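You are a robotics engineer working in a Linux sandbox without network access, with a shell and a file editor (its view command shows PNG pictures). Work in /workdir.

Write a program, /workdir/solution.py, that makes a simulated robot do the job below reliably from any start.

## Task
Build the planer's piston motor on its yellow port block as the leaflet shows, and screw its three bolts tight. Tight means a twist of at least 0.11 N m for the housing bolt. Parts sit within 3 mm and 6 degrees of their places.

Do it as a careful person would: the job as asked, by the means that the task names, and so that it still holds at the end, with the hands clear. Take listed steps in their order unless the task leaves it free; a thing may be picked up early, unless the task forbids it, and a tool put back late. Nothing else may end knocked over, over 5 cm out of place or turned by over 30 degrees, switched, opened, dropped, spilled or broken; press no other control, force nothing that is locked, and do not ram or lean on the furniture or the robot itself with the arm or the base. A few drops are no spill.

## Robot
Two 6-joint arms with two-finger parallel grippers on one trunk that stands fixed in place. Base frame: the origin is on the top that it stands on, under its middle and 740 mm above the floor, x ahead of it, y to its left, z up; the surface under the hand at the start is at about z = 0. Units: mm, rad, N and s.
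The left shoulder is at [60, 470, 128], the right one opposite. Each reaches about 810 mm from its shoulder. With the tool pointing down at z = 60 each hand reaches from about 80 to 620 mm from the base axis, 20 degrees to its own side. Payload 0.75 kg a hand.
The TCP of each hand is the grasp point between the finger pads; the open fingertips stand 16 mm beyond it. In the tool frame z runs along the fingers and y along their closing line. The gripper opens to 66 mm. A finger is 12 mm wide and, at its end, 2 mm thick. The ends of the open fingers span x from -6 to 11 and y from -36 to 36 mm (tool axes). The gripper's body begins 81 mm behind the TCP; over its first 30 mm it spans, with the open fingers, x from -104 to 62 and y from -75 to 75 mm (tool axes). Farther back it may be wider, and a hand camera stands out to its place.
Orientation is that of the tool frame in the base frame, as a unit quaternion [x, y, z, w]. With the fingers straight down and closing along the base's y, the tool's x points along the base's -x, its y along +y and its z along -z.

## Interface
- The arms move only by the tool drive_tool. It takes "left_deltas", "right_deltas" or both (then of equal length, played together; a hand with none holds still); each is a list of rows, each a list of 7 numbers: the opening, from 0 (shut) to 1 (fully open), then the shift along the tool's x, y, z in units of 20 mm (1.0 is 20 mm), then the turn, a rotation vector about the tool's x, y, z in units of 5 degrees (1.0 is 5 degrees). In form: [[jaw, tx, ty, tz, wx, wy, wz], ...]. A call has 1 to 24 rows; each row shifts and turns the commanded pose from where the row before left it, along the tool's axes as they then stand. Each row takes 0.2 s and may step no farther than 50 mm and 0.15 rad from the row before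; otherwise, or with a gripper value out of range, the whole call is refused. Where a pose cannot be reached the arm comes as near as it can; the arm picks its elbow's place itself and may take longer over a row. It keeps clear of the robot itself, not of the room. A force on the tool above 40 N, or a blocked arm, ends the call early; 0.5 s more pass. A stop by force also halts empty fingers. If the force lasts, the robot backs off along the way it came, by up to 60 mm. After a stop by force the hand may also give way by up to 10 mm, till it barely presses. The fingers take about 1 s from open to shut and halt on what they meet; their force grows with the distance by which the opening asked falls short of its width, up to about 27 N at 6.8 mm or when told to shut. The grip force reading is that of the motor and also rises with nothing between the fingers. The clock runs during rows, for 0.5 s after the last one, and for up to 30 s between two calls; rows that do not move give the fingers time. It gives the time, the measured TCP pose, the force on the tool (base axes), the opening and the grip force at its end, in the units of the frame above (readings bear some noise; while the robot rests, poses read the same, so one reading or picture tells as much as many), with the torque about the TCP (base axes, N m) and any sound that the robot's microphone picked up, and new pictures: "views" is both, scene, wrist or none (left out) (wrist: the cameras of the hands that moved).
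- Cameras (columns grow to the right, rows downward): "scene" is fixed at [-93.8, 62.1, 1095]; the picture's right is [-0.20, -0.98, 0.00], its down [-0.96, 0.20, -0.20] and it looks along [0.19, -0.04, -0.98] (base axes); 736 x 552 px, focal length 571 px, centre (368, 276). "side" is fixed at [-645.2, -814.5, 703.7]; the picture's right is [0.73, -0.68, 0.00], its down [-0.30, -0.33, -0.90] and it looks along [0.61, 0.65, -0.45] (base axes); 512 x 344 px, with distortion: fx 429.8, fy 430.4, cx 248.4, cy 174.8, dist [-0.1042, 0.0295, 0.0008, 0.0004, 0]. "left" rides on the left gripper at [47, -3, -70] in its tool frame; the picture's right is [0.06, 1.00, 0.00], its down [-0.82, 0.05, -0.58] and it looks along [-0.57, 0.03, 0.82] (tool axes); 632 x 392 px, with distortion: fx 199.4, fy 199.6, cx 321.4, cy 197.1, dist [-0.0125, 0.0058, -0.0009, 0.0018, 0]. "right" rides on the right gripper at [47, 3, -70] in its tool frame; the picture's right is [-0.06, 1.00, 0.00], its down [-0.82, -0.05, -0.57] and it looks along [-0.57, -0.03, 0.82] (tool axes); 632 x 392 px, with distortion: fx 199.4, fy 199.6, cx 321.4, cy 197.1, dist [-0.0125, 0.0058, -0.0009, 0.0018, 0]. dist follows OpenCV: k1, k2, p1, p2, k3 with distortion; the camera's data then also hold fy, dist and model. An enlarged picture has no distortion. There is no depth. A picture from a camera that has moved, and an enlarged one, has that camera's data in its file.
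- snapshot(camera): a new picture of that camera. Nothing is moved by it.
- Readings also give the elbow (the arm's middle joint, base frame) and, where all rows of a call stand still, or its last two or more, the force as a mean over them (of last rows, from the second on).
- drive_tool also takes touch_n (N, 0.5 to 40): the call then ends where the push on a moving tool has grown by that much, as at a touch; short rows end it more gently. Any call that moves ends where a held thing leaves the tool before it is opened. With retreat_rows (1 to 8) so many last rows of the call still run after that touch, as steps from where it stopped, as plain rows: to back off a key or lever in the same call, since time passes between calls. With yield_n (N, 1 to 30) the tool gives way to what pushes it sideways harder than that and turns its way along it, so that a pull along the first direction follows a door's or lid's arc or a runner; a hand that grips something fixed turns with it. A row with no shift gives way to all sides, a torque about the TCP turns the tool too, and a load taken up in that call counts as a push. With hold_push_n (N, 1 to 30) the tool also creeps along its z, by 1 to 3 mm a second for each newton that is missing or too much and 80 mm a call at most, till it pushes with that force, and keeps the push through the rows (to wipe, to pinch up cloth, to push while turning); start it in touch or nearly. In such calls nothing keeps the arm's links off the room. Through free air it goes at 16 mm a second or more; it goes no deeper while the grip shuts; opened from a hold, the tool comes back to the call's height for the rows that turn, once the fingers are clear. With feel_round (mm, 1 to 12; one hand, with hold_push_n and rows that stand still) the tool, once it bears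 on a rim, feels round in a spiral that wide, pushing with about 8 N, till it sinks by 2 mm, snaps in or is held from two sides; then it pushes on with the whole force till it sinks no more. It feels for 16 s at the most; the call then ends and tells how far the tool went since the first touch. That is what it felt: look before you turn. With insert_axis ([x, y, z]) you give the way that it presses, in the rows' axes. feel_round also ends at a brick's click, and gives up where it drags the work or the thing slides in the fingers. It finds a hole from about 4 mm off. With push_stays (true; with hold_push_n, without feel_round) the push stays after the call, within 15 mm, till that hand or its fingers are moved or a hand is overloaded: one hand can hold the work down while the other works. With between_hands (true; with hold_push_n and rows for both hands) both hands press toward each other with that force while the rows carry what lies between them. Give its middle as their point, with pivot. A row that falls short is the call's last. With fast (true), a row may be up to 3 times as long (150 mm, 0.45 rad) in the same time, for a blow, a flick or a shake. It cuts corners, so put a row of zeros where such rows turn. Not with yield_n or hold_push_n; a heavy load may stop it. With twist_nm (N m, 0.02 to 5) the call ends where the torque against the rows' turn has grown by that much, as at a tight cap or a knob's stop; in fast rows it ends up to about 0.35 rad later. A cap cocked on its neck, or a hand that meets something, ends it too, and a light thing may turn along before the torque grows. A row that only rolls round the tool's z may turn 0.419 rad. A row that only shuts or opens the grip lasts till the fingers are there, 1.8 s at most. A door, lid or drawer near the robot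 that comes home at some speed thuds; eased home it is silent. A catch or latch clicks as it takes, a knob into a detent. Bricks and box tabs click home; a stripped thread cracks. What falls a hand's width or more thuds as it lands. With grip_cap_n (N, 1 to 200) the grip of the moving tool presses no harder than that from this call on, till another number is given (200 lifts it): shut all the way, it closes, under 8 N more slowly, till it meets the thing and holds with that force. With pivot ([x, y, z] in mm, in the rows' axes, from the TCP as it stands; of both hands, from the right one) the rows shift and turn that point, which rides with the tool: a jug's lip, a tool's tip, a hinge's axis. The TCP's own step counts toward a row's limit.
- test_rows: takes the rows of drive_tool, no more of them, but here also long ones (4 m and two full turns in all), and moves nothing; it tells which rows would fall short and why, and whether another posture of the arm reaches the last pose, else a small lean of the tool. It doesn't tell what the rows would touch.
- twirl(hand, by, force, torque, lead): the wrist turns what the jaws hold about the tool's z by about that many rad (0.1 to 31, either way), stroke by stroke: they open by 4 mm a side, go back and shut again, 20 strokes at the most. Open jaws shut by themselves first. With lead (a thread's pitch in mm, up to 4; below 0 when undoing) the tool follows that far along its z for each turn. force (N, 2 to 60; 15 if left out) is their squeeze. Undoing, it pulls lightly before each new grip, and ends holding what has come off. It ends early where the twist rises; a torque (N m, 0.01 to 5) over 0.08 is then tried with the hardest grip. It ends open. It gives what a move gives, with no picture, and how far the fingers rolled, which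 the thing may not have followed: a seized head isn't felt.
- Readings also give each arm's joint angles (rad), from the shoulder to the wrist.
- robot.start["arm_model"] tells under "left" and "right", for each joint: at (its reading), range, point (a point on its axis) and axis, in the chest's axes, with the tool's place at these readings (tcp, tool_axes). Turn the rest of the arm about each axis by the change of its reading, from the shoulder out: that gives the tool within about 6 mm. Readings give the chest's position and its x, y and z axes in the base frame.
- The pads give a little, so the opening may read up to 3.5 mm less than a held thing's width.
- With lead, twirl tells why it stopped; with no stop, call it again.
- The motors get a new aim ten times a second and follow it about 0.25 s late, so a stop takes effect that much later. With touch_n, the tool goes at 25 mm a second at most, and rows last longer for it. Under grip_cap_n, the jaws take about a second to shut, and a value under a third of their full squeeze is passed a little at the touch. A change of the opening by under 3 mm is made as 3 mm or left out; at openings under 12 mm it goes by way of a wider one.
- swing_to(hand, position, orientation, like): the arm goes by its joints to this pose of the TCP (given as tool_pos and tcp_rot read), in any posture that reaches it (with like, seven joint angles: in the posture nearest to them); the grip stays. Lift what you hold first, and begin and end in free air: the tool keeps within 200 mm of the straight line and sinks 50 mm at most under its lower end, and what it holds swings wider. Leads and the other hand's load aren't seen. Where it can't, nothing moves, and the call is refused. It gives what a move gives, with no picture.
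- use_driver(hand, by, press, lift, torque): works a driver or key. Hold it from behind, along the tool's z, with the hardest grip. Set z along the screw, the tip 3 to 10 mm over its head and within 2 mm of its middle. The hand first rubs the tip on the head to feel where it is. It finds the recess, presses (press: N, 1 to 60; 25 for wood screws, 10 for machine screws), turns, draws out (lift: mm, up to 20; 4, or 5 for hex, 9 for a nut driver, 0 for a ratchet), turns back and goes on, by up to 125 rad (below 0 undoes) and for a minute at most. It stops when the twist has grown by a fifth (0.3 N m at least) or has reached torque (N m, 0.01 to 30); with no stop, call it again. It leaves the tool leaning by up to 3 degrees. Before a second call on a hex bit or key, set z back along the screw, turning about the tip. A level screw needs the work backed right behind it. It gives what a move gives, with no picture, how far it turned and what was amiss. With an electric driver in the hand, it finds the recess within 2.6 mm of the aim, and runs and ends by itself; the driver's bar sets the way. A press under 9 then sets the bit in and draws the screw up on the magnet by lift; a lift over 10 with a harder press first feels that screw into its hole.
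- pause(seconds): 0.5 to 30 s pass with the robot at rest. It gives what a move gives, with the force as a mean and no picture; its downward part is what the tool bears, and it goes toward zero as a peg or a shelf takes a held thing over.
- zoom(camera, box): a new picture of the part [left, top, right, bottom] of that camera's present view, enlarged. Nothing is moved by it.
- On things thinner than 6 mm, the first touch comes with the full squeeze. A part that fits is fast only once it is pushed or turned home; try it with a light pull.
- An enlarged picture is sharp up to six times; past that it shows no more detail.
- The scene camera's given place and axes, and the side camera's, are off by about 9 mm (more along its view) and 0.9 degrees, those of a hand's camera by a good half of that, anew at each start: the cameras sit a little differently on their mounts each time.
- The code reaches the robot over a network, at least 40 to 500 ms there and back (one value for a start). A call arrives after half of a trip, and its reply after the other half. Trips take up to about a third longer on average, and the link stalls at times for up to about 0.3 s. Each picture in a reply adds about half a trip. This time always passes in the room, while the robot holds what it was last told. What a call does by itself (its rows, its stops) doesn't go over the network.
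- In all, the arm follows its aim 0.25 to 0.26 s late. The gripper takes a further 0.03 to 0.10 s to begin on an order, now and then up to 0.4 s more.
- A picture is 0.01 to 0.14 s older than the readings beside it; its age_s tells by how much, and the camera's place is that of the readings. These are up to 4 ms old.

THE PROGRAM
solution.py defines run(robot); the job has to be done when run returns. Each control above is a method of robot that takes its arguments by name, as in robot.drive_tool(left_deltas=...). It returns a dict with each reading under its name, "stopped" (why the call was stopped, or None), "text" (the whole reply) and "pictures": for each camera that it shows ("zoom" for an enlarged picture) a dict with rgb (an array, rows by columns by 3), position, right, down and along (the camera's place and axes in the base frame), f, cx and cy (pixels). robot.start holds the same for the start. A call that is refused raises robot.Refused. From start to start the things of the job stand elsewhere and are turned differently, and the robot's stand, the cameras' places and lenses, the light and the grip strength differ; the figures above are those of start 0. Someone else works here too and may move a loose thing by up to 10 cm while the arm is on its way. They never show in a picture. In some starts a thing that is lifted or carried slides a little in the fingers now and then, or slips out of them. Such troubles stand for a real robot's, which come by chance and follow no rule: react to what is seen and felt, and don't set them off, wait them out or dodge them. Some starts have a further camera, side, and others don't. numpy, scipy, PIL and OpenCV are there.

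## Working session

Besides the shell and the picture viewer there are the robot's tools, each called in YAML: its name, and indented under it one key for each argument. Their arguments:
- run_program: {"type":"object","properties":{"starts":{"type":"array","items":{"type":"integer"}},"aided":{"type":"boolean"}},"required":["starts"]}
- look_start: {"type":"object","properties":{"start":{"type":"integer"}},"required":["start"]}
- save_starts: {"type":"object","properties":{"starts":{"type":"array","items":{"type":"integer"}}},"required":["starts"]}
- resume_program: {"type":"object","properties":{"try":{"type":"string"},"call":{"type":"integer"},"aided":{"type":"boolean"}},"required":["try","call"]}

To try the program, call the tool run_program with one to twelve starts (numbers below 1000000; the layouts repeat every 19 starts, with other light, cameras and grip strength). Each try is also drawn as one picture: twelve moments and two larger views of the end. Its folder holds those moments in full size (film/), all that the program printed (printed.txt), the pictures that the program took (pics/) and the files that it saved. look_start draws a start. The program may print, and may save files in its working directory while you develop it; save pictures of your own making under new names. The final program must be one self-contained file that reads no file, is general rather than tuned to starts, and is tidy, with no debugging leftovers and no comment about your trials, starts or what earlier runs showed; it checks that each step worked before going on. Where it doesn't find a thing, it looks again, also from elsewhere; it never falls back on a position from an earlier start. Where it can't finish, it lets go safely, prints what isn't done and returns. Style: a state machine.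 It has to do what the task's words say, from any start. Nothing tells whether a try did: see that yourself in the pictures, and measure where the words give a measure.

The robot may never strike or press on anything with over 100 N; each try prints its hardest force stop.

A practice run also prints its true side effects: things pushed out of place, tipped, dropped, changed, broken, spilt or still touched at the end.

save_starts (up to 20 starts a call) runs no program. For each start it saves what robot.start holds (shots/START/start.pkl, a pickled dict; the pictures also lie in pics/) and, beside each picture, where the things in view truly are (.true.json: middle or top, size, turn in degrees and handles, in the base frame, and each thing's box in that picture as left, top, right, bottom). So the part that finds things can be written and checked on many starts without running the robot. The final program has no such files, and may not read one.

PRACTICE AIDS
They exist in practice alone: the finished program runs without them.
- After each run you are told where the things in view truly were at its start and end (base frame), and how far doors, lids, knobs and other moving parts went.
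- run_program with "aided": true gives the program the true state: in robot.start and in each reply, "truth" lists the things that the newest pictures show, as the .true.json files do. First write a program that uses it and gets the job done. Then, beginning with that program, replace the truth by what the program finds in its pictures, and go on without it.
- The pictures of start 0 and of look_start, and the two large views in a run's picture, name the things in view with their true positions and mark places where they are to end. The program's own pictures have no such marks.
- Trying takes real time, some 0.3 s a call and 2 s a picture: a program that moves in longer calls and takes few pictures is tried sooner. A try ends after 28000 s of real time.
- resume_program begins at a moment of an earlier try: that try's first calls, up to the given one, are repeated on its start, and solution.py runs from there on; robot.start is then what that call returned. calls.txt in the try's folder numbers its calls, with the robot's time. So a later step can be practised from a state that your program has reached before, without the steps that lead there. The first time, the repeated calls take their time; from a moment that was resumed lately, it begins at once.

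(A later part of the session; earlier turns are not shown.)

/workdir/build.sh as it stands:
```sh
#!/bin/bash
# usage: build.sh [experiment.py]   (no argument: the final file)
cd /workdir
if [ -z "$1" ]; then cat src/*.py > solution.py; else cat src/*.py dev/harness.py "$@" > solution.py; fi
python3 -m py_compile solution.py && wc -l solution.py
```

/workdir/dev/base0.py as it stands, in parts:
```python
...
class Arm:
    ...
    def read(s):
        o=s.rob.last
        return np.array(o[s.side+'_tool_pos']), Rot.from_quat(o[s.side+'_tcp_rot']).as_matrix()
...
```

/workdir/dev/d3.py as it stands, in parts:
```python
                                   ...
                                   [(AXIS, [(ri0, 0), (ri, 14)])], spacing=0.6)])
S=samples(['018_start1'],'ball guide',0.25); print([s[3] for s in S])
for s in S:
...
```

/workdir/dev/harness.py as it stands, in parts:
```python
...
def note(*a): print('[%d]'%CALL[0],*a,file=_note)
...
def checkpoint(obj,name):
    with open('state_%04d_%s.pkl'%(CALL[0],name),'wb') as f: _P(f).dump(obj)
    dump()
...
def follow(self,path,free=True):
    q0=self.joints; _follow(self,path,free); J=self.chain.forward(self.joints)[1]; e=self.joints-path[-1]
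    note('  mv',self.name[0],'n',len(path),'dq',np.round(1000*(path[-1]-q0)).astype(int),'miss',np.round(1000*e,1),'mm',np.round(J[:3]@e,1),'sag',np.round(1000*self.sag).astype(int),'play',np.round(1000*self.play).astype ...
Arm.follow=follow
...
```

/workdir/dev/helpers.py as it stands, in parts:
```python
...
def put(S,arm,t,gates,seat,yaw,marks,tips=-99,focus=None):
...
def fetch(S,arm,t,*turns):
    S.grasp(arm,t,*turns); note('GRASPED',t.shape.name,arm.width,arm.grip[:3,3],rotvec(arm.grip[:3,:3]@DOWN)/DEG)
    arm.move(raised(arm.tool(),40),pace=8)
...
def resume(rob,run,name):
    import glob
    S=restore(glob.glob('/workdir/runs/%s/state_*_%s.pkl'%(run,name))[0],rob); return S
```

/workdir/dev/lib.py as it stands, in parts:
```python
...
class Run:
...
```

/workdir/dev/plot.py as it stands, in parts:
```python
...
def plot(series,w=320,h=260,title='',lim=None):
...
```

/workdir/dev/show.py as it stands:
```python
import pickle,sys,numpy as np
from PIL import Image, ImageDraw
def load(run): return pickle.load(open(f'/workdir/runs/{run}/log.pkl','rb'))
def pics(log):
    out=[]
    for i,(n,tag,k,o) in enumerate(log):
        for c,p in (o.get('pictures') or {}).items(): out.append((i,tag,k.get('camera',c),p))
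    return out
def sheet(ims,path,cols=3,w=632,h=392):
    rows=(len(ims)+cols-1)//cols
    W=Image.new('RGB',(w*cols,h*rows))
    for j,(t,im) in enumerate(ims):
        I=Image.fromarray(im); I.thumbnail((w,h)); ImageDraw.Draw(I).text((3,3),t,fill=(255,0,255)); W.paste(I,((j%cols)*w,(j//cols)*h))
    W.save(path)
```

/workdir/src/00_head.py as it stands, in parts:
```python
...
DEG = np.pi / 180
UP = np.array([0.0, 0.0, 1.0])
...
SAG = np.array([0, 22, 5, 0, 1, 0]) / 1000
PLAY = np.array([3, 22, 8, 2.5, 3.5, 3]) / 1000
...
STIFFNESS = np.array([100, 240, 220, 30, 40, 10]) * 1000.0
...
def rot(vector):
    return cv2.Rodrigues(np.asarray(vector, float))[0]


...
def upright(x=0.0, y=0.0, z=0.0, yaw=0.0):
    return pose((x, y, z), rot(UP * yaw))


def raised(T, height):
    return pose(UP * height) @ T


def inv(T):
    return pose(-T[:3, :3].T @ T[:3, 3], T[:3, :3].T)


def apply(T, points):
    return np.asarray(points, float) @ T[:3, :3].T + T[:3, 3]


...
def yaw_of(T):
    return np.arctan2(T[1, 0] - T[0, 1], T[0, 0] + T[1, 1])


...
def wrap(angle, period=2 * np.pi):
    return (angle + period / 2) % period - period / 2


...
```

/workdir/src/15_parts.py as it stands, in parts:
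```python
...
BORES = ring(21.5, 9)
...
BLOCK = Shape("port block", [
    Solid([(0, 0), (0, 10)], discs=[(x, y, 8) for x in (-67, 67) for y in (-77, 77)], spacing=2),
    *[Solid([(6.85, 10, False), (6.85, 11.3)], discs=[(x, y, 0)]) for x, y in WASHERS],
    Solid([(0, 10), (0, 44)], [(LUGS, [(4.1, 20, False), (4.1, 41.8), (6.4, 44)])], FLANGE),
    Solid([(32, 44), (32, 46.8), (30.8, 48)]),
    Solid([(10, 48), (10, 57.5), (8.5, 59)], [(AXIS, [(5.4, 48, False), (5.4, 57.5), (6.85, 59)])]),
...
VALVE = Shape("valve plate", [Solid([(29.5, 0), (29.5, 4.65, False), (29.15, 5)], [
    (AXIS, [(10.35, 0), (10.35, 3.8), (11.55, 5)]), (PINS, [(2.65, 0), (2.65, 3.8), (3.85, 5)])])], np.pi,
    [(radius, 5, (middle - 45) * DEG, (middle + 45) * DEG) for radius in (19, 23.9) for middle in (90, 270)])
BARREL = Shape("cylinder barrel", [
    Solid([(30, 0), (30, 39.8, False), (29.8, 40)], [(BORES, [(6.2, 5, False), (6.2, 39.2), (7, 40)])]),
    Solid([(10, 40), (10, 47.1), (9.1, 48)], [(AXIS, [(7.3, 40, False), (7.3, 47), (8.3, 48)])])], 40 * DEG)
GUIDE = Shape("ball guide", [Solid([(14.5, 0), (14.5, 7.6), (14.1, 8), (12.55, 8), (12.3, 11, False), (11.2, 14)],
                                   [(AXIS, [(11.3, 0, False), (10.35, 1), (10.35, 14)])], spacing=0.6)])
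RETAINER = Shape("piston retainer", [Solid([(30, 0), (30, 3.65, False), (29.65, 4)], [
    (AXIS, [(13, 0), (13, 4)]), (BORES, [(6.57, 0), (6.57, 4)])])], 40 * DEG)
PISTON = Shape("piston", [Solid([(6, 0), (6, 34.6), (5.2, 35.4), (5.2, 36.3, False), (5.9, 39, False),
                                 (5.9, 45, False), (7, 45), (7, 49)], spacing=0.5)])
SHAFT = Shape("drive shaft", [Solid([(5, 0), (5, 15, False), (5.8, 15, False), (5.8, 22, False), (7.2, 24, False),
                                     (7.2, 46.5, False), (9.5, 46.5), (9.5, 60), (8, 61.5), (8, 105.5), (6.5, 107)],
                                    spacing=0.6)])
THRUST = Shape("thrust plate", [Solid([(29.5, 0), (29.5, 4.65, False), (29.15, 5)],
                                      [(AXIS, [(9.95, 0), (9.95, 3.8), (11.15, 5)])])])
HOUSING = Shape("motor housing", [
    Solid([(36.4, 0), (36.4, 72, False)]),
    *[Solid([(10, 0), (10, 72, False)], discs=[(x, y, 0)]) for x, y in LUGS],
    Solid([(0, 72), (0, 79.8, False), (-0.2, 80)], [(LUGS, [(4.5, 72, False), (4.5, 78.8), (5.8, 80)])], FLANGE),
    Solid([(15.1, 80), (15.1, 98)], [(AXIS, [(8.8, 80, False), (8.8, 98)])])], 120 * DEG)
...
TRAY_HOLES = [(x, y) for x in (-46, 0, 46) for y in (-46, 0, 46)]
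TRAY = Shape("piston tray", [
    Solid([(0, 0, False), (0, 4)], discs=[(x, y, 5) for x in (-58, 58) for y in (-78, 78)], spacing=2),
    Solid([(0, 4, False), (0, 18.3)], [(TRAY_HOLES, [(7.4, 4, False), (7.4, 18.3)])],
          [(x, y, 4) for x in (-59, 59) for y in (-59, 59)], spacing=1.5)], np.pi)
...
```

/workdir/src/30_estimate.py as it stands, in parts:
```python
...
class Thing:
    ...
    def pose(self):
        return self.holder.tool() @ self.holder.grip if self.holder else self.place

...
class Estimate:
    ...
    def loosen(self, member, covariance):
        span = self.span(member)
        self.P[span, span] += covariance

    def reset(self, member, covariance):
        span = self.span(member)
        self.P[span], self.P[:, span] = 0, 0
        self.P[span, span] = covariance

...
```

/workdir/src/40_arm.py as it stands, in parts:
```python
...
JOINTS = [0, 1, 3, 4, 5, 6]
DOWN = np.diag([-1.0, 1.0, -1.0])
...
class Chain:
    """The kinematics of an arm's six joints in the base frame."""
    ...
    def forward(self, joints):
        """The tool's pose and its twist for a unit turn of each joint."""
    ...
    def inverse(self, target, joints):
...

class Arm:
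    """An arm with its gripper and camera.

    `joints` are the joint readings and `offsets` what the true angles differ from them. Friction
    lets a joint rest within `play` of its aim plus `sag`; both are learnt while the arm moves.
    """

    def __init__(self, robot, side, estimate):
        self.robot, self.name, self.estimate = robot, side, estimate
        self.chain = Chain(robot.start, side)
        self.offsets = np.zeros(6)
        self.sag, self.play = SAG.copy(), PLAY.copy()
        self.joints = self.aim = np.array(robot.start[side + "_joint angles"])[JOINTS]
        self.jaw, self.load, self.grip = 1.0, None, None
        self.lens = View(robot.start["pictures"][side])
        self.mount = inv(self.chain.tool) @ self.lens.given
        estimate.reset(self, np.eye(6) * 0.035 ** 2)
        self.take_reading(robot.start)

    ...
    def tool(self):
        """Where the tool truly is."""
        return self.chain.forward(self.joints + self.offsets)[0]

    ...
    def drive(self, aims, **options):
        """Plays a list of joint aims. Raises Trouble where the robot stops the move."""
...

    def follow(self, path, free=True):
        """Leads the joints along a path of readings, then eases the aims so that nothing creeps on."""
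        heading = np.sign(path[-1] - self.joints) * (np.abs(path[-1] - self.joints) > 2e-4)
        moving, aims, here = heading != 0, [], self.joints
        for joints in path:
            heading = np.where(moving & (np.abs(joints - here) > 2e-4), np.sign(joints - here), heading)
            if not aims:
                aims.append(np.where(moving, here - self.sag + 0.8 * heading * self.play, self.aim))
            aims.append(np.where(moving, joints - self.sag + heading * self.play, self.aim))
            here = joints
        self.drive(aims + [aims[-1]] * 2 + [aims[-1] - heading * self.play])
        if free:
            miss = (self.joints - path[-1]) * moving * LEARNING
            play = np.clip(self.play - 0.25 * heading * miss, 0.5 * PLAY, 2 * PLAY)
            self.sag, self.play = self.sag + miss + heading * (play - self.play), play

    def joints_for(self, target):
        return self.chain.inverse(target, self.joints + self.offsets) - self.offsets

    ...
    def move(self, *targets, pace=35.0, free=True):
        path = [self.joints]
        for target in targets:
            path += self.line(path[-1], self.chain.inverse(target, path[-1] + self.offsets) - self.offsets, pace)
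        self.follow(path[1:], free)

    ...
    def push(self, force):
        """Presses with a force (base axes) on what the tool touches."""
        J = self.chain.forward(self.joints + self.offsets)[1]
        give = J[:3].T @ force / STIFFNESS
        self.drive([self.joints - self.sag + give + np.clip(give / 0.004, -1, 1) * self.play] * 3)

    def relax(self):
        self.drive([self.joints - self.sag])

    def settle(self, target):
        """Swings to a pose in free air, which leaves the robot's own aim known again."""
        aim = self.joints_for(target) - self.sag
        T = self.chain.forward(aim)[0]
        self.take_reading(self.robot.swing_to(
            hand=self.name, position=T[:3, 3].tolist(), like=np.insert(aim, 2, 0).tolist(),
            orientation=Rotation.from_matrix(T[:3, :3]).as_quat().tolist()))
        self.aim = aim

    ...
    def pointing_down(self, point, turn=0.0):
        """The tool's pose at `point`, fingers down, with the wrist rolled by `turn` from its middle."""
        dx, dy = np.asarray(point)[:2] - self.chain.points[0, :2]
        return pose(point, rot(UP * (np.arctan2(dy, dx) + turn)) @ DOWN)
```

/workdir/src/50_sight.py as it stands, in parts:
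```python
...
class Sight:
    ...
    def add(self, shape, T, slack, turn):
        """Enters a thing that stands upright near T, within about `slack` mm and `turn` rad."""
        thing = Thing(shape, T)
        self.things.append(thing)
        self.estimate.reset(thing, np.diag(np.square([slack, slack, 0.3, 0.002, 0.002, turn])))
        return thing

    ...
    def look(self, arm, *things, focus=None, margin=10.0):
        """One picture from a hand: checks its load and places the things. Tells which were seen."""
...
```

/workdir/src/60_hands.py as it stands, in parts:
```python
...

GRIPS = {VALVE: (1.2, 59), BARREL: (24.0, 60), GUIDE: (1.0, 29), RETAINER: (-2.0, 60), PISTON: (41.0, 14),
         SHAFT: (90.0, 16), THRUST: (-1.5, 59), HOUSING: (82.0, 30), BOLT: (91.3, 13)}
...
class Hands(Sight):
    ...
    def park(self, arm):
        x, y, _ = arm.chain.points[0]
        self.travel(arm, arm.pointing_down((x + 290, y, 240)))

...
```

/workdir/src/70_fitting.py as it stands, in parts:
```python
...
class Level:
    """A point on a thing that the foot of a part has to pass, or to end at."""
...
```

```bash
cd /workdir && sed -i 's/VALVE: (1.2, 59)/VALVE: (-1.0, 59)/' src/60_hands.py && cat > dev/e11.py <<'E'
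def dev_main(rob):
    S=resume(rob,'018_start1','ret'); B=S.by[BLOCK.name]; L,R=S.left,S.right; valve,barrel,guide,ret,tray=(S.by[s.name] for s in (VALVE,BARREL,GUIDE,RETAINER,TRAY))
    S.park(L); R.move(raised(R.tool(),90)); R.move(R.pointing_down(B.pose[:3,3]+UP*200))
    S.estimate.loosen(R,np.eye(6)*0.01**2)
    for t,z in ((guide,40),(ret,48)):
        t.place=upright(*barrel.pose[:2,3],barrel.pose[2,3]+z,yaw_of(t.pose)); S.estimate.reset(t,np.diag(np.square([1,1,.3,.01,.01,.03])))
    S.look(R,B,barrel,guide,ret,focus=[B]); R.move(R.pointing_down(B.pose[:3,3]+UP*160)); S.look(R,B,barrel,guide,ret,margin=25)
    for t in (barrel,guide,ret): note('POS',t.shape.name,(inv(B.pose)@t.pose)[:3,3],yaw_of(t.pose)/DEG)
    pistons=[S.add(PISTON,tray.pose@upright(*xy,4),0.8,0.001) for xy in TRAY_HOLES]
    for k,p in enumerate(pistons):
        fetch(S,R,p)
        j=int(np.argmin(np.linalg.norm(apply(barrel.pose,np.c_[BORES,np.zeros(9)])[:,:2]-apply(ret.pose,[*BORES[k],0])[:2],axis=1)))
        yaw=yaw_of(R.pointing_down(B.pose[:3,3])@R.grip)
        put(S,R,p,[Level(ret,4,BORES[k]),Level(barrel,40,BORES[j])],Level(ret,4-45,BORES[k]),lambda:yaw,[B,barrel,ret],50,[ret])
        note('POS ret',(inv(barrel.pose)@ret.pose)[:3,3],wrap(yaw_of(ret.pose)-yaw_of(barrel.pose),40*DEG)/DEG)
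        checkpoint(S,'piston%d'%k)
E
./build.sh dev/helpers.py dev/e11.py
```

```text
1155 solution.py
```

resume_program:
  try: "018_start1"
  call: 149

```text
start 1: the program ran to its end; ended at 746 s after 293 calls; force stops 0; side effects: none; picture: runs/019_start1/film.png
truly, at the start (base frame, mm): valve plate middle [75.0, 145.0, 16.0], turned -70.0 degrees; cylinder barrel middle [180.0, 167.0, 24.0], turned -102.0 degrees; ball guide middle [262.0, 170.0, 7.0], turned -65.0 degrees; piston retainer middle [75.0, 235.0, 15.0], turned -90.0 degrees; motor piston middle [59.0, -169.0, 29.0], turned -90.0 degrees; motor piston middle [59.0, -215.0, 29.0], turned -90.0 degrees; motor piston middle [59.0, -261.0, 29.0], turned -90.0 degrees; motor piston middle [105.0, -169.0, 29.0], turned -90.0 degrees; motor piston middle [105.0, -215.0, 29.0], turned -90.0 degrees; motor piston middle [105.0, -261.0, 29.0], turned -90.0 degrees; motor piston middle [151.0, -169.0, 29.0], turned -90.0 degrees; motor piston middle [151.0, -215.0, 29.0], turned -90.0 degrees; motor piston middle [151.0, -261.0, 29.0], turned -90.0 degrees; drive shaft middle [250.0, -166.0, 58.0], turned -90.0 degrees; thrust plate middle [75.0, 325.0, 16.0], turned -90.0 degrees; motor housing middle [226.0, 285.0, 49.0], turned -89.0 degrees
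truly, at the end (base frame, mm): valve plate middle [210.0, 0.0, 51.0], turned -90.0 degrees; cylinder barrel middle [210.0, 0.0, 77.0], turned -89.0 degrees; ball guide middle [210.0, 0.0, 100.0], turned -69.0 degrees; piston retainer middle [210.0, 0.0, 103.0], turned -89.0 degrees; motor piston middle [199.0, -19.0, 85.0], turned -108.0 degrees; motor piston middle [214.0, -21.0, 85.0], turned -111.0 degrees; motor piston middle [227.0, -13.0, 85.0], turned -117.0 degrees; motor piston middle [199.0, 18.0, 85.0], turned -94.0 degrees; motor piston middle [189.0, 6.0, 85.0], turned -98.0 degrees; motor piston middle [190.0, -8.0, 85.0], turned -100.0 degrees; motor piston middle [231.0, 0.0, 85.0], turned -97.0 degrees; motor piston middle [226.0, 14.0, 85.0], turned -98.0 degrees; motor piston middle [213.0, 21.0, 85.0], turned -66.0 degrees; drive shaft middle [250.0, -166.0, 58.0], turned -90.0 degrees; thrust plate middle [75.0, 325.0, 16.0], turned -90.0 degrees; motor housing middle [226.0, 285.0, 49.0], turned -89.0 degrees
calls 442 wall 918 cpu 31
```

```bash
cd /workdir && grep -E "POS|GRASPED|enter|seat|PLACED|Trouble" runs/019_start1/notes.txt | cut -c1-130 | head -110
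```

```text
[155] POS cylinder barrel [ 0.07 -0.32 53.08] 39.62306324433111
[155] POS ball guide [ 0.14 -0.68 93.  ] 2.4764693086573843
[155] POS piston retainer [  0.33  -1.06 100.99] 0.27348155321296974
[164] GRASPED piston 12.2 [ 1.51 -0.19 59.5 ] [  -0.06    0.28 -105.55]
[170] seat piston floor 9.220549636624433 [0.03 1.52 6.02] [2.5 5.1 1. ]
[171] seat [0.55 1.76 6.17] grip [ 0.03 -0.33 59.91]
[175] PLACED piston [21.86  0.37 59.64] -0.15881093256852183 0.09058126434174175
[175] POS ret [-0.22 -0.86 47.88] 0.9818037133505423
[185] GRASPED piston 12.2 [ 1.51  0.01 59.64] [ -0.35   0.28 -93.39]
[192] enter -8.875210309923276 [ 0.2   0.63 -8.88] [2.2 3.9 2.7]
[201] enter -9.628280944767639 [ 0.57  0.6  -9.63] [2.  5.8 1.4]
[202] seat piston floor 9.374699884393173 [0.39 0.63 8.48] [ 0.   0.  -0.4]
[203] seat [0.74 0.65 8.3 ] grip [ 1.77 -0.5  59.53]
[207] PLACED piston [16.82 13.49 59.45] 0.22069956088631656 0.041060099999472244
[207] POS ret [-0.13 -0.68 47.98] 1.1595655682769965
[216] GRASPED piston 12.2 [ 1.27  0.03 59.45] [   0.02   -0.06 -126.76]
[227] enter -12.078166060615516 [  0.83   0.77 -12.08] [1.1 4.6 0.5]
[241] enter -8.941427590228301 [-0.17 -1.32 -8.94] [-0.8 -4.1 -2.2]
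[242] seat piston floor 9.462235752937453 [ 0.11 -0.07  8.41] [ 0.7  1.1 -2. ]
[243] seat [0.74 1.38 8.25] grip [ 0.37 -0.05 59.63]
[247] PLACED piston [ 4.03 21.27 59.55] 0.10562034091172515 0.03402810446124338
[247] POS ret [-0.15 -0.51 47.94] 0.876934203193162
[256] GRASPED piston 12.2 [ 1.94 -0.43 60.05] [  0.37   0.29 -96.82]
[265] enter -11.881155802570646 [  0.03  -0.85 -11.88] [-0.4 -1.  -1.1]
[274] enter -8.684727906738317 [-0.03 -0.64 -8.68] [-0.2 -3.2 -2.6]
[275] seat piston floor 8.738260142787446 [0.64 0.97 8.08] [0.4 2.  1.1]
[276] seat [0.97 1.27 7.79] grip [ 0.45 -0.84 60.13]
[280] PLACED piston [-10.42  18.53  59.61] 0.25793734387963274 0.06644323925706885
[280] POS ret [-0.11 -0.36 47.85] 0.7238058349454184
[290] GRASPED piston 12.2 [ 1.77  0.3  59.83] [ -0.2   -0.33 -98.43]
[305] enter -7.3526891983754155 [-1.06  0.09 -7.35] [-0.2 -4.5 -2.4]
[315] enter -9.434592095179866 [ 0.69  0.64 -9.43] [0.6 1.5 0.2]
[316] seat piston floor 9.243428286581086 [0.43 0.69 7.33] [1.3 1.3 0.4]
[317] seat [0.63 1.8  6.59] grip [ 0.46  0.33 60.13]
[321] PLACED piston [-19.76   7.36  59.64] -0.07993623336027039 0.11797109489550794
[321] POS ret [-0.08 -0.26 47.73] 0.6299047455290346
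[330] GRASPED piston 12.2 [ 2.03  0.81 59.91] [ -0.71  -0.75 -99.94]
[340] enter -10.377477328205245 [ -0.06   0.44 -10.38] [1.  2.2 0.8]
[345] enter -3.3965235983305035 [-0.28 -0.2  -3.4 ] [ 0.  -0.5 -0.8]
[346] seat piston floor 8.62284329218172 [-0.33 -0.02 10.87] [-0.5 -1.9 -6.1]
[347] seat [ 0.07  1.04 10.74] grip [ 0.87  0.53 60.26]
[351] PLACED piston [-19.98  -7.67  59.71] 0.17002362362754309 0.03438531675821329
[351] POS ret [-0.08 -0.21 47.66] 0.5934779534552483
[361] GRASPED piston 12.2 [ 1.38 -0.3  58.92] [  0.19   0.36 -88.3 ]
[369] enter -10.595247009241518 [  0.31   0.68 -10.6 ] [-0.2  0.9 -0.6]
[371] enter -9.823503660212793 [ 0.22 -0.28 -9.82] [ 0.6 -0.6 -2. ]
[372] seat piston floor 9.806766939409918 [0.01 0.55 8.78] [0.2 2.7 1.1]
[373] seat [0.06 0.58 8.97] grip [ 1.03 -0.39 58.81]
[377] PLACED piston [-10.42 -18.99  59.85] -0.04560486749412023 0.030536897840029803
[377] POS ret [-0.08 -0.18 47.63] 0.5842769704810612
[389] GRASPED piston 12.2 [ 0.91 -0.83 59.54] [  0.96   0.62 -88.49]
[398] enter -10.0151678713478 [  0.24   0.52 -10.02] [0.3 0.  0.4]
[400] enter -7.766436764271603 [ 0.16  0.94 -7.77] [1.6 2.6 0.5]
[401] seat piston floor 9.522900307624973 [0.51 1.08 8.1 ] [-0.8  0.2  1. ]
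[402] seat [0.36 0.77 8.14] grip [ 0.97 -0.74 59.24]
[406] PLACED piston [  3.99 -21.44  59.87] -0.0072467278588962385 0.049702398348200554
[406] POS ret [-0.09 -0.16 47.65] 0.5635879355513886
[415] GRASPED piston 12.2 [ 2.24  0.58 60.03] [ -0.7   -0.35 -87.64]
[431] enter -6.299446189540703 [-0.1   0.16 -6.3 ] [0.9 3.5 0.8]
[436] enter -4.875666643154489 [ 0.28  0.53 -4.88] [2.3 3.  0.7]
[437] seat piston floor 8.690230489489458 [ 0.62  0.94 10.96] [-0.2  1.  -1.2]
[438] seat [ 0.75  0.74 10.76] grip [ 2.33  0.19 60.13]
[442] PLACED piston [ 16.98 -13.67  59.89] -0.027382492434546216 0.025430154759905357
[442] POS ret [-0.12 -0.15 47.72] 0.5652877299232342
```

```bash
cd /workdir && awk '/^\[(16[4-9]|17[0-9]|18[0-9]|19[0-9]|20[0-2]|21[6-9]|22[0-9])\]/' runs/019_start1/notes.txt | grep -v "fit" | cut -c1-175
```

```text
[164] GRASPED piston 12.2 [ 1.51 -0.19 59.5 ] [  -0.06    0.28 -105.55]
[165]   mv r n 5 dq [  0 -67 -72   0 139  -1] miss [-0.7 -6.4  1.1  1.3 -1.2 -1.3] mm [-0.   0.   1.8] sag [ 3 16  2 -1  4  3] play [ 2 17  8  2  3  3] 
[166]   mv r n 13 dq [  -69   578 -1094     6   519   -46] miss [ -1.7 -10.2   9.   -1.2  -2.9  -3.2] mm [ 0.5 -1.8  2.5] sag [ 3 11  4 -1  4  3] play [ 2 15  7  2  3  3] 
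[168]   mv r n 2 dq [  2   5  42   4 -34   1] miss [ 0.8 13.9 -2.1  0.4 -1.1  2.3] mm [-0.1  1.2 -6.4] sag [ 3 18  4 -1  4  3] play [ 2 13  7  2  3  2] 
[169]   mv r n 2 dq [  0 -13  43   0 -41  -1] miss [-0.7 12.2 -1.1 -1.8 -2.8 -1.5] mm [ 1.   0.7 -5.8] sag [ 3 18  4 -1  4  3] play [ 2 13  7  2  3  2] contact
[170]   mv r n 5 dq [ -1  -9  85   2 -85   0] miss [-0.8  8.6 -3.7  3.4 -3.4  0.2] mm [ 0.2  1.5 -3.2] sag [ 3 18  4 -1  4  3] play [ 2 13  7  2  3  2] contact
[170] seat piston floor 9.220549636624433 [0.03 1.52 6.02] [2.5 5.1 1. ]
[171] seat [0.55 1.76 6.17] grip [ 0.03 -0.33 59.91]
[174]   mv r n 5 dq [   0   -7 -116    0  122    0] miss [-1.   5.5 -4.2  3.4  3.4  2.5] mm [-0.   0.4 -1.5] sag [ 3 18  4 -1  4  3] play [ 2 13  7  2  3  2] contact
[175] PLACED piston [21.86  0.37 59.64] -0.15881093256852183 0.09058126434174175
[175] POS ret [-0.22 -0.86 47.88] 0.9818037133505423
[176]   mv r n 12 dq [  24 -744 1166   -9 -431 -221] miss [ 2.8 -6.4  0.2 -0.1 -2.1  3.3] mm [-0.6  0.7  1.7] sag [ 3 15  4 -1  3  4] play [ 2 14  7  2  2  3] 
[178]   mv r n 3 dq [  -4   78   77   -1 -145   -3] miss [ 0.6 -0.4 -0.9  0.7  0.7  1.3] mm [-0.2  0.3  0.3] sag [ 3 15  4 -1  3  4] play [ 2 14  7  2  2  3] 
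[180]   mv r n 1 dq [  0   0  13   0 -23   0] miss [ 0.2  0.4 -0.3  0.1 -1.8 -0. ] mm [ 0.1  0.4 -0. ] sag [ 3 15  3 -1  3  4] play [ 2 14  7  2  2  3] 
[181]   mv r n 2 dq [ -1  31  13  -1 -33  -1] miss [-0.9 -4.4  1.   0.9  0.7  1.3] mm [ 0.  -0.3  1. ] sag [ 3 12  4 -1  3  4] play [ 2 15  7  2  2  3] 
[183]   mv r n 1 dq [  0   0   6   0 -12   0] miss [ 0.5  0.1 -1.8  0.3  3.1  0. ] mm [-0.1  0.1  0.4] sag [ 3 12  3 -1  4  4] play [ 2 15  7  2  3  3] 
[185] GRASPED piston 12.2 [ 1.51  0.01 59.64] [ -0.35   0.28 -93.39]
[186]   mv r n 6 dq [  0 -75 -77   0 152   0] miss [ 0.4  2.7 -2.1  1.3 -2.8 -2.1] mm [ 0.1  1.2 -0.1] sag [ 3 14  3 -1  3  4] play [ 2 15  7  2  3  3] 
[187]   mv r n 15 dq [   -2   766 -1333    -2   571   238] miss [-4.8 -9.6  8.5  0.9 -2.6 -4.8] mm [ 1.7 -2.1  2.4] sag [ 2  9  5 -1  2  3] play [ 2 14  6  2  3  3] 
[189]   mv r n 2 dq [  5  -2  47   1 -38   4] miss [-0.5  6.2  6.4 -0.9 -5.9  0.7] mm [ 0.5  0.  -5.1] sag [ 2 12  7 -1  1  3] play [ 2 15  6  2  2  3] 
[190]   mv r n 1 dq [  0   0 -12   2  10   0] miss [ 0.3  0.5 -2.  -1.7  1.3 -0. ] mm [0.2 0.1 0.3] sag [ 2 12  6 -1  1  3] play [ 2 15  6  2  2  3] 
[192]   mv r n 4 dq [  0  -9  46   1 -42  -1] miss [ 0.4  9.2 -6.  -0.7  2.2 -1. ] mm [ 0.2  0.9 -2.9] sag [ 2 12  6 -1  1  3] play [ 2 15  6  2  2  3] contact
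[192] enter -8.875210309923276 [ 0.2   0.63 -8.88] [2.2 3.9 2.7]
[194]   mv r n 1 dq [ -3 -18  33   7 -31   0] miss [-2.1 16.8 -4.1  3.2 -0.  -3. ] mm [ 0.8  0.9 -7.5] sag [ 1 21  5 -1  1  3] play [ 2 18  6  2  2  3] 
[195]   mv r n 1 dq [  0 -14   0   1   4   0] miss [ 0.   9.2  0.8  3.1 -2.7  0. ] mm [-0.4  0.7 -5. ] sag [ 1 26  5  0  1  3] play [ 2 19  6  2  2  3] 
[196]   mv r n 1 dq [  0   0 -16  -3  16   0] miss [ 0.1 -0.8  2.3  0.8  1.   0. ] mm [-0.4 -0.6 -0.3] sag [ 1 26  6  0  1  3] play [ 2 19  6  2  2  3] 
[197]   mv r n 1 dq [ 0  0  0 -1 -3  0] miss [ 0.4 -0.4 -3.1 -1.   0.3 -0. ] mm [0.1 0.5 1.1] sag [ 1 26  6  0  1  3] play [ 2 19  6  2  2  3] 
[198]   mv r n 1 dq [0 0 0 0 3 0] miss [-0.2 -0.4 -2.1 -0.1  7.4  0. ] mm [-0.2 -1.1  0.8] sag [ 1 26  6  0  3  3] play [ 2 19  6  2  2  3] 
[199]   mv r n 1 dq [  0   0   5   0 -11   0] miss [ 0.5 -0.3 -6.5  0.2  5.7 -0. ] mm [-0.2  0.2  2.1] sag [ 1 26  4  0  4  3] play [ 2 19  7  2  2  3] 
[200]   mv r n 1 dq [ 0  0  7  0 -6  0] miss [-0.3  0.5  1.  -0.1  0.9  0. ] mm [ 0.  -0.4 -0.6] sag [ 1 26  4  0  4  3] play [ 2 19  7  2  2  3] 
[201]   mv r n 3 dq [  2 -10  43  -3 -43   3] miss [-0.8  7.3 -0.3  0.3 -3.8 -2.7] mm [ 0.6  0.8 -3.7] sag [ 1 26  4  0  4  3] play [ 2 19  7  2  2  3] contact
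[201] enter -9.628280944767639 [ 0.57  0.6  -9.63] [2.  5.8 1.4]
[202]   mv r n 3 dq [  0  -6  58   0 -55   2] miss [ 0.8  2.1 -0.7 -2.1 -2.6 -1.9] mm [ 0.2  0.6 -0.9] sag [ 1 26  4  0  4  3] play [ 2 19  7  2  2  3] contact
[202] seat piston floor 9.374699884393173 [0.39 0.63 8.48] [ 0.   0.  -0.4]
[216] GRASPED piston 12.2 [ 1.27  0.03 59.45] [   0.02   -0.06 -126.76]
[217]   mv r n 6 dq [  0 -80 -84   0 164   0] miss [  3.3 -17.4   1.5  -1.8  -1.3   3. ] mm [-0.4  0.4  3.7] sag [1 9 5 0 3 3] play [ 2 19  7  2  2  3] 
[218]   mv r n 16 dq [   91   951 -1507     1   572  -254] miss [-0.7 -4.7 10.7 -0.4 -3.  -1.5] mm [ 0.  -1.5 -0.8] sag [1 7 8 0 2 3] play [ 2 18  6  2  2  3] 
[220]   mv r n 2 dq [  4 -10  47   2 -39   1] miss [-0.9 10.8 -1.  -2.  -5.6  1.9] mm [ 1.3  1.3 -5.3] sag [ 1 12  8 -1  1  3] play [ 2 20  6  2  2  3] 
[221]   mv r n 1 dq [  0   0 -13   4  17   0] miss [ 0.5  0.4 -3.1 -3.6 -3.  -0. ] mm [0.8 1.  0.8] sag [ 1 12  7 -1  0  3] play [ 2 20  6  2  2  3] 
[222]   mv r n 1 dq [0 0 0 3 6 0] miss [-0.8 -0.2  1.6 -0.9 -3.   0. ] mm [ 0.7  0.1 -0.4] sag [ 1 12  7 -1 -1  3] play [ 2 20  6  2  2  3] 
[223]   mv r n 1 dq [0 0 0 3 2 0] miss [ 0.5  0.5 -1.4  2.6  5.7 -0. ] mm [-1.  -0.6  0.1] sag [ 1 12  7 -1  1  3] play [ 2 20  6  2  2  3] 
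[224]   mv r n 1 dq [ 0  0  0 -4 -5  0] miss [-0.1 -0.3 -0.6 -1.5  4.1  0. ] mm [ 0.1 -0.8  0.4] sag [ 1 12  7 -1  1  3] play [ 2 20  6  2  2  3] 
[225]   mv r n 1 dq [ 0  0  0  2 -3  0] miss [ 0.4  0.5 -1.5 -1.6  3.7 -0. ] mm [-0.1 -0.5  0.2] sag [ 1 12  7 -1  2  3] play [ 2 20  6  2  2  3] 
[227]   mv r n 4 dq [  0 -14  56   2 -52  -2] miss [-0.1 14.1 -4.  -2.  -1.7 -1.2] mm [ 0.8  1.2 -6.2] sag [ 1 12  7 -1  2  3] play [ 2 20  6  2  2  3] contact
[227] enter -12.078166060615516 [  0.83   0.77 -12.08] [1.1 4.6 0.5]
[228]   mv r n 1 dq [ 0 -6  0  2  3  0] miss [ 0.4  5.4  6.4 -2.1 -6.1 -0. ] mm [ 0.2  0.  -4.7] sag [ 1 15  7 -2  1  3] play [ 2 21  6  2  3  3] 
[229]   mv r n 1 dq [ 0 -9  0  1  0  0] miss [ 0.   8.8 -1.3 -1.3  2.8  0. ] mm [ 0.2 -0.2 -4.2] sag [ 1 20  7 -2  1  3] play [ 2 22  6  2  3  3] 
```

```bash
cd /workdir/dev && cat > d4.py <<'E'
from lib import *
import re
def arr(s): return np.array([float(x) for x in s.split()])
def moves(name):
    r=Run(name); prev={}; out=[]
    for l in open(r.dir+'/notes.txt'):
        m=re.match(r'\[(\d+)\]\s+mv (\w) n (\d+) dq \[(.*?)\] miss \[(.*?)\] mm \[(.*?)\] sag \[(.*?)\] play \[(.*?)\] ?(\w*)',l)
        if not m: continue
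        c=int(m[1]); side={'l':'left','r':'right'}[m[2]]; dq,miss,sag,play=(arr(m[i]) for i in (4,5,7,8))
        if side in prev and c in r.by:
            s0,p0=prev[side]; rep=r.by[c][4]; q=np.array(rep[side+'_joint angles'])[JOINTS]
            out.append(dict(side=side,c=c,q=q,dq=dq,n=int(m[3]),edge=miss+s0-np.sign(dq)*p0,moved=dq+miss,pos=np.array(rep[side+'_tool_pos']),elbow=np.array(rep[side+'_elbow']),w=rep[side+'_grip_width'],contact=bool(m[9]),sag=s0,play=p0,miss=miss))
        prev[side]=(sag,play)
    return out
if __name__=='__main__':
  from plot import *
  import inspect; print(inspect.getsource(sys.modules['plot'])[:900])
E
python3 d4.py
```

```text
import numpy as np, cv2
def plot(series,w=320,h=260,title='',lim=None):
    im=np.full((h,w,3),255,'u1'); X=np.concatenate([s[0] for s in series]);Y=np.concatenate([s[1] for s in series])
    x0,x1,y0,y1=lim or (X.min(),X.max()+1e-9,Y.min(),Y.max()+1e-9)
    f=lambda x,y:(int(30+(x-x0)/(x1-x0)*(w-40)),int(h-20-(y-y0)/(y1-y0)*(h-40)))
    if y0<0<y1: cv2.line(im,f(x0,0),f(x1,0),(200,200,200))
    if x0<0<x1: cv2.line(im,f(0,y0),f(0,y1),(200,200,200))
    cols=[(200,0,0),(0,0,200),(0,150,0),(200,120,0),(150,0,150),(0,150,150)]*9
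    for s,c in zip(series,cols):
        P=[f(*p) for p in zip(s[0],s[1])]
        if len(s)<3:
            for a,b in zip(P,P[1:]): cv2.line(im,a,b,c,1,cv2.LINE_AA)
        for a in P: cv2.circle(im,a,2,c,-1)
    for t,p in ((title,(60,12)),('%.1f'%y1,(0,22)),('%.1f'%y0,(0,h-22)),('%.1f'%x0,(25,h-4)),('%.1f'%x1,(w-45,h-4))): cv2.putText(im,t,p,0,.4,(0,0,0))
    re
```

```bash
cd /workdir/dev && cat > d5.py <<'E'
from d4 import *
from plot import plot
ims=[]
for names,side in ((['019_start1'],'right'),(['018_start1','017_start1'],'left')):
    M=[m for n in names for m in moves(n) if m['side']==side]
    for j in (1,2):
      for xname,fx in (('reach',lambda m:np.hypot(m['pos'][0]-60,abs(m['pos'][1]-(470 if side=='left' else -470)))),('|dq|',lambda m:min(abs(m['dq'][j]),150))):
        ser=[]
        for sg in (1,-1):
            K=[m for m in M if sg*m['dq'][j]>3 and sg*m['moved'][j]>2 and m['n']<9]
            ser.append((np.array([fx(m) for m in K]),np.array([m['edge'][j] for m in K]),0))
        ims.append(plot(ser,title='%s j%d %s'%(side,j,xname)))
Image.fromarray(np.vstack([np.hstack(ims[:4]),np.hstack(ims[4:])])).save('/workdir/pics/c1.png')
E
python3 d5.py
```

```text
(no output)
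```

View /workdir/pics/c1.png

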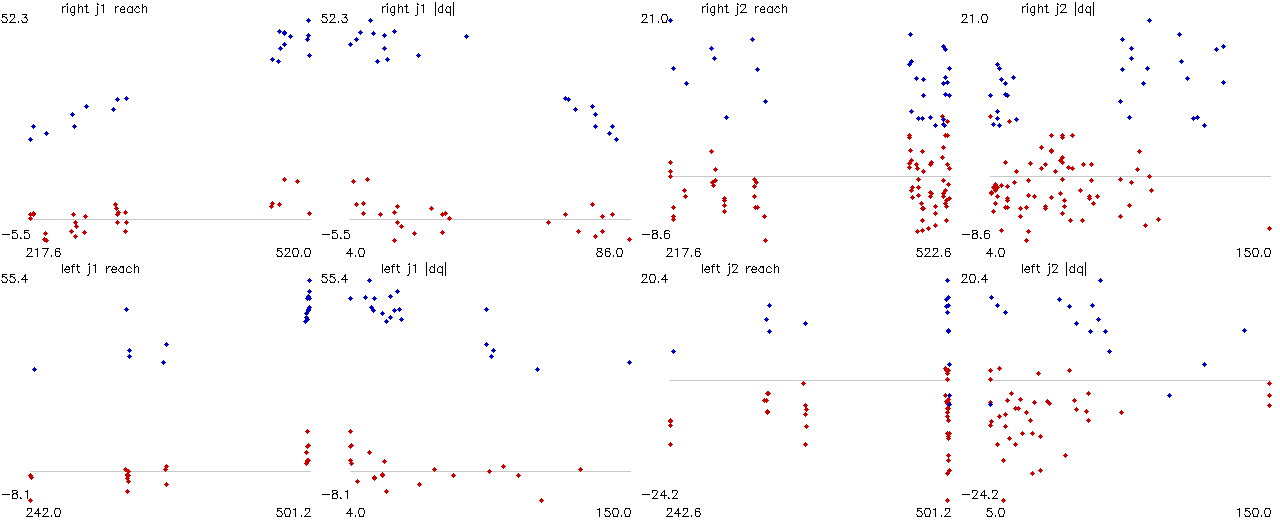

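```bash
cd /workdir && python3 - <<'E'
s=open('src/00_head.py').read()
a=s.index('SAG ='); b=s.index('STIFFNESS')
s=s[:a]+s[b:]
open('src/00_head.py','w').write(s)
s=open('src/40_arm.py').read()
s=s.replace('''class Arm:
    """An arm with its gripper and camera.

    `joints` are the joint readings and `offsets` what the true angles differ from them. Friction
    lets a joint rest within `play` of its aim plus `sag`; both are learnt while the arm moves.
    """
''','''class Friction:
    """A joint rests anywhere within `play` of its aim plus `sag`. Both grow with the arm's reach.

    Each joint has four terms: sag, play and their growth. They are learnt while the arm moves.
    """

    TERMS = np.array([[0, 20, 5, 0, 1, 0], [2.5, 17.5, 7.5, 2.5, 3, 3], [0, 5.5, 0, 0, 0, 0], [0, 3.1, 0, 0, 0, 0]]).T / 1000
    SPREADS = np.array([[2, 7, 4, 2, 3, 2], [1, 4, 2, 1, 1, 1], [0.5, 2, 1, 0.5, 0.5, 0.5], [0, 1, 0.5, 0, 0, 0]]).T / 1000
    DRIFT = np.array([0.4, 1, 0.8, 0.5, 0.7, 0.4]) / 1000
    NOISE = np.array([1.5, 3, 4, 2.5, 3.5, 2.5]) / 1000

    def __init__(self):
        self.terms, self.P = self.TERMS.copy(), np.array([np.diag(row ** 2) for row in self.SPREADS])

    def band(self, reach):
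        """The joints' sag and play."""
        sag, play = (self.terms[:, :2] + self.terms[:, 2:] * (reach - 400) / 100).T
        return sag, np.maximum(play, 0.001)

    def learn(self, reach, heading, miss):
        for joint in np.flatnonzero(heading):
            self.P[joint, 0, 0] += self.DRIFT[joint] ** 2
            slope = np.kron([1, (reach - 400) / 100], [1, -heading[joint]])
            shared = self.P[joint] @ slope
            gain = shared / (slope @ shared + self.NOISE[joint] ** 2)
            self.terms[joint] += gain * np.clip(miss[joint], -4 * self.NOISE[joint], 4 * self.NOISE[joint])
            self.P[joint] -= np.outer(gain, shared)


class Arm:
    """An arm with its gripper and camera.

    `joints` are the joint readings, `offsets` what the true angles differ from them, and `aim`
    what the motors were last told.
    """
''')
s=s.replace("        self.sag, self.play = SAG.copy(), PLAY.copy()\n","        self.friction = Friction()\n")
a=s.index('    def follow(self'); b=s.index('    def joints_for')
s=s[:a]+'''    def reach(self, joints):
        return np.linalg.norm(self.chain.forward(joints)[0][:2, 3] - self.chain.points[0, :2])

    def band(self, joints):
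        """The joints' sag and play in a posture, with the load's weight."""
        sag, play = self.friction.band(self.reach(joints))
        give = -self.chain.forward(joints)[1][2] * (WEIGHTS.get(self.load.shape, 0) if self.load else 0) / STIFFNESS
        return sag + give, play + 0.3 * np.abs(give)

    def follow(self, path, free=True):
        """Leads the joints along a path of readings, then eases the aims so that nothing creeps on."""
        heading = np.sign(path[-1] - self.joints) * (np.abs(path[-1] - self.joints) > 2e-4)
        moving, aims, here = heading != 0, [], self.joints
        for joints in path:
            sag, play = self.band(joints)
            heading = np.where(moving & (np.abs(joints - here) > 2e-4), np.sign(joints - here), heading)
            if not aims:
                aims.append(np.where(moving, here - sag + 0.8 * heading * play, self.aim))
            aims.append(np.where(moving, joints - sag + heading * play, self.aim))
            here = joints
        self.drive(aims + [aims[-1]] * 2 + [aims[-1] - heading * play])
        if free:
            self.friction.learn(self.reach(here), heading, self.joints - here)

'''+s[b:]
s=s.replace('''        give = J[:3].T @ force / STIFFNESS
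        self.drive([self.joints - self.sag + give + np.clip(give / 0.004, -1, 1) * self.play] * 3)
''','''        give = J[:3].T @ force / STIFFNESS
        sag, play = self.band(self.joints)
        self.drive([self.joints - sag + give + np.clip(give / 0.004, -1, 1) * play] * 3)
''')
s=s.replace("self.drive([self.joints - self.sag])","self.drive([self.joints - self.band(self.joints)[0]])")
s=s.replace("        aim = self.joints_for(target) - self.sag\n","        joints = self.joints_for(target)\n        aim = joints - self.band(joints)[0]\n")
open('src/40_arm.py','w').write(s)
s=open('src/15_parts.py').read()
s+='WEIGHTS = {BARREL: 4.0, HOUSING: 4.0, SHAFT: 1.3, VALVE: 0.9, THRUST: 0.9}\n'
open('src/15_parts.py','w').write(s)
s=open('dev/harness.py').read()
s=s.replace("np.round(1000*self.sag).astype(int),'play',np.round(1000*self.play).astype(int)","np.round(1000*self.band(self.joints)[0]).astype(int),'play',np.round(1000*self.band(self.joints)[1]).astype(int)")
open('dev/harness.py','w').write(s)
s=open('dev/helpers.py').read()
s=s.replace("[0],rob); return S","[0],rob)\n    for a in (S.left,S.right):\n        if not hasattr(a,'friction'): a.friction=Friction()\n    return S")
open('dev/helpers.py','w').write(s)
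E
cd dev; python3 - <<'E'
from lib import *
st=pickle.load(open('/workdir/shots/1/start.pkl','rb'))
print(np.array(st['arm_model']['right']['range']))
for side,pts in (('right',[(186.5,40.7),(257,0),(186.5,-40.7),(210,0),(170,0)]),('left',[(210,0)])):
    ch=Chain(st,side)
    for p in pts:
        q=np.array(st[side+'_joint angles'])[JOINTS]; out=[]
        for z in (150,200,235,245,255,265,275,285,295):
            dx,dy=np.array(p)-ch.points[0,:2]; T=pose((*p,z),rot(UP*np.arctan2(dy,dx))@DOWN)
            try: q=ch.inverse(T,q); out.append('%d:%.2f/%.2f/%.2f'%(z,q[1],q[2],q[4]))
            except Exception: break
        print(side,p,*out)
E
grep -B3 -A6 "grasped 30.6" ../runs/013_start1/notes.txt | cut -c1-170;  grep -A14 "GRASPED cyl" ../runs/018_start1/notes.txt | grep mv| cut -c1-170
```

```text
[[-3.05  3.05]
 [-1.82  1.22]
 [ 0.    0.  ]
 [ 0.03  3.11]
 [-3.05  3.05]
 [-1.83  2.2 ]
 [-3.05  3.05]]
right (186.5, 40.7) 150:0.64/0.88/1.63 200:0.69/0.62/1.83
right (257, 0) 150:0.56/1.01/1.57 200:0.58/0.81/1.75 235:0.64/0.58/1.92 245:0.68/0.47/1.99 255:0.77/0.27/2.10
right (186.5, -40.7) 150:0.32/1.40/1.42 200:0.31/1.25/1.58 235:0.32/1.12/1.71 245:0.32/1.07/1.74 255:0.33/1.03/1.78 265:0.34/0.98/1.82 275:0.36/0.92/1.86 285:0.37/0.86/1.91 295:0.39/0.80/1.95
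right (210, 0) 150:0.49/1.13/1.52 200:0.50/0.95/1.69 235:0.53/0.77/1.84 245:0.55/0.71/1.89 255:0.58/0.63/1.94 265:0.61/0.53/2.00 275:0.67/0.39/2.09
right (170, 0) 150:0.45/1.20/1.50 200:0.45/1.03/1.66 235:0.48/0.87/1.80 245:0.49/0.81/1.84 255:0.51/0.75/1.89 265:0.53/0.67/1.94 275:0.56/0.59/2.00 285:0.60/0.47/2.07
left (210, 0) 150:0.49/1.13/1.52 200:0.50/0.95/1.69 235:0.53/0.77/1.84 245:0.55/0.70/1.89 255:0.58/0.63/1.94 265:0.61/0.53/2.00 275:0.67/0.38/2.09
[91]   mv l n 3 dq [ -2  31  37   1 -62  -1] miss [-2.3  1.2  0.2  2.7 -0.6 -2.3] mm [ 0.1  0.  -0.4] sag [ 4  8  6 -2  3  5] play [ 3 13  9  2  4  2] 
[92]    fit motor housing    f 286 sup 0.51 n  500 d [0.34 0.24 0.04] [ 0.18 -0.14  0.1 ] chi 1.1 cpu 0.08
[94]    fit motor housing    f 286 sup 0.48 n  427 d [-0.37  0.87 -0.  ] [ 0.28  0.07 -0.02] chi 1.2 cpu 0.30
[94] grasped 30.6 [  1.52  -0.92 102.46] [   0.06    0.72 -171.08]
[95]   mv l n 6 dq [  0 -54 -96   0 150   0] miss [-3.2  8.6  3.9  1.7 -2.  -2.5] mm [-0.1  0.9 -3.3] sag [ 4 12  8 -2  2  4] play [ 3 15 10  2  4  2] 
[96]    fit motor housing    f 286 sup 0.47 n  426 d [ 0.2  -0.21  0.21] [-0.15 -0.02  0.1 ] chi 0.4 cpu 0.28
[96] lifted 30.6 [  1.69  -0.68 102.25] [   0.05    0.49 -171.18]
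[97]   mv l n 14 dq [  318   758 -1299     1   533     1] miss [-1.6 14.   1.6  1.6  0.6  0.9] mm [ 0.8 -0.8 -7.2] sag [ 4 20  8 -2  3  4] play [ 3 12 10  3  4  2] 
[98]    fit motor housing    f 286 sup 0.53 n  435 d [ 0.3  -0.08 -0.23] [ 0.08 -0.33  0.22] chi 0.6 cpu 0.29
[98] shown motor housing [  1.97  -0.56 102.48] 30.6
[75]   mv l n 6 dq [  0 -75 -61   0 136   1] miss [ 0.2  7.  -0.7  1.4  0.1  2.4] mm [-0.3  0.  -2.1] sag [ 0 24  4  0  3  2] play [ 2 21  9  2  4  2] 
[76]   mv l n 11 dq [  67  484 -862   -2  372  276] miss [-3.1  9.2  4.9  1.7 -1.6 -1.6] mm [ 0.8  1.3 -6.1] sag [-1 29  5  0  3  1] play [ 2 19  8  2  3  2] 
[78]   mv l n 2 dq [  0  -3  36  -2 -46   0] miss [ 1.4  3.2 -1.6 -2.5  2.8  1.9] mm [-0.2  0.1 -1.1] sag [-1 30  5  0  4  1] play [ 2 20  8  2  4  2] 
[80]   mv l n 3 dq [ -2   4  24   3 -32  -3] miss [ 0.8  1.6 -3.5 -0.9  3.4  3. ] mm [-0.1 -0.2  0.2] sag [-1 30  5  0  4  1] play [ 2 20  8  2  4  2] contact
[81]   mv l n 1 dq [ -1   1  10   1 -12  -3] miss [ 0.6 -3.8 -4.3 -0.9  4.8  3. ] mm [-0.  -0.3  3.1] sag [-1 30  5  0  4  1] play [ 2 20  8  2  4  2] contact
```

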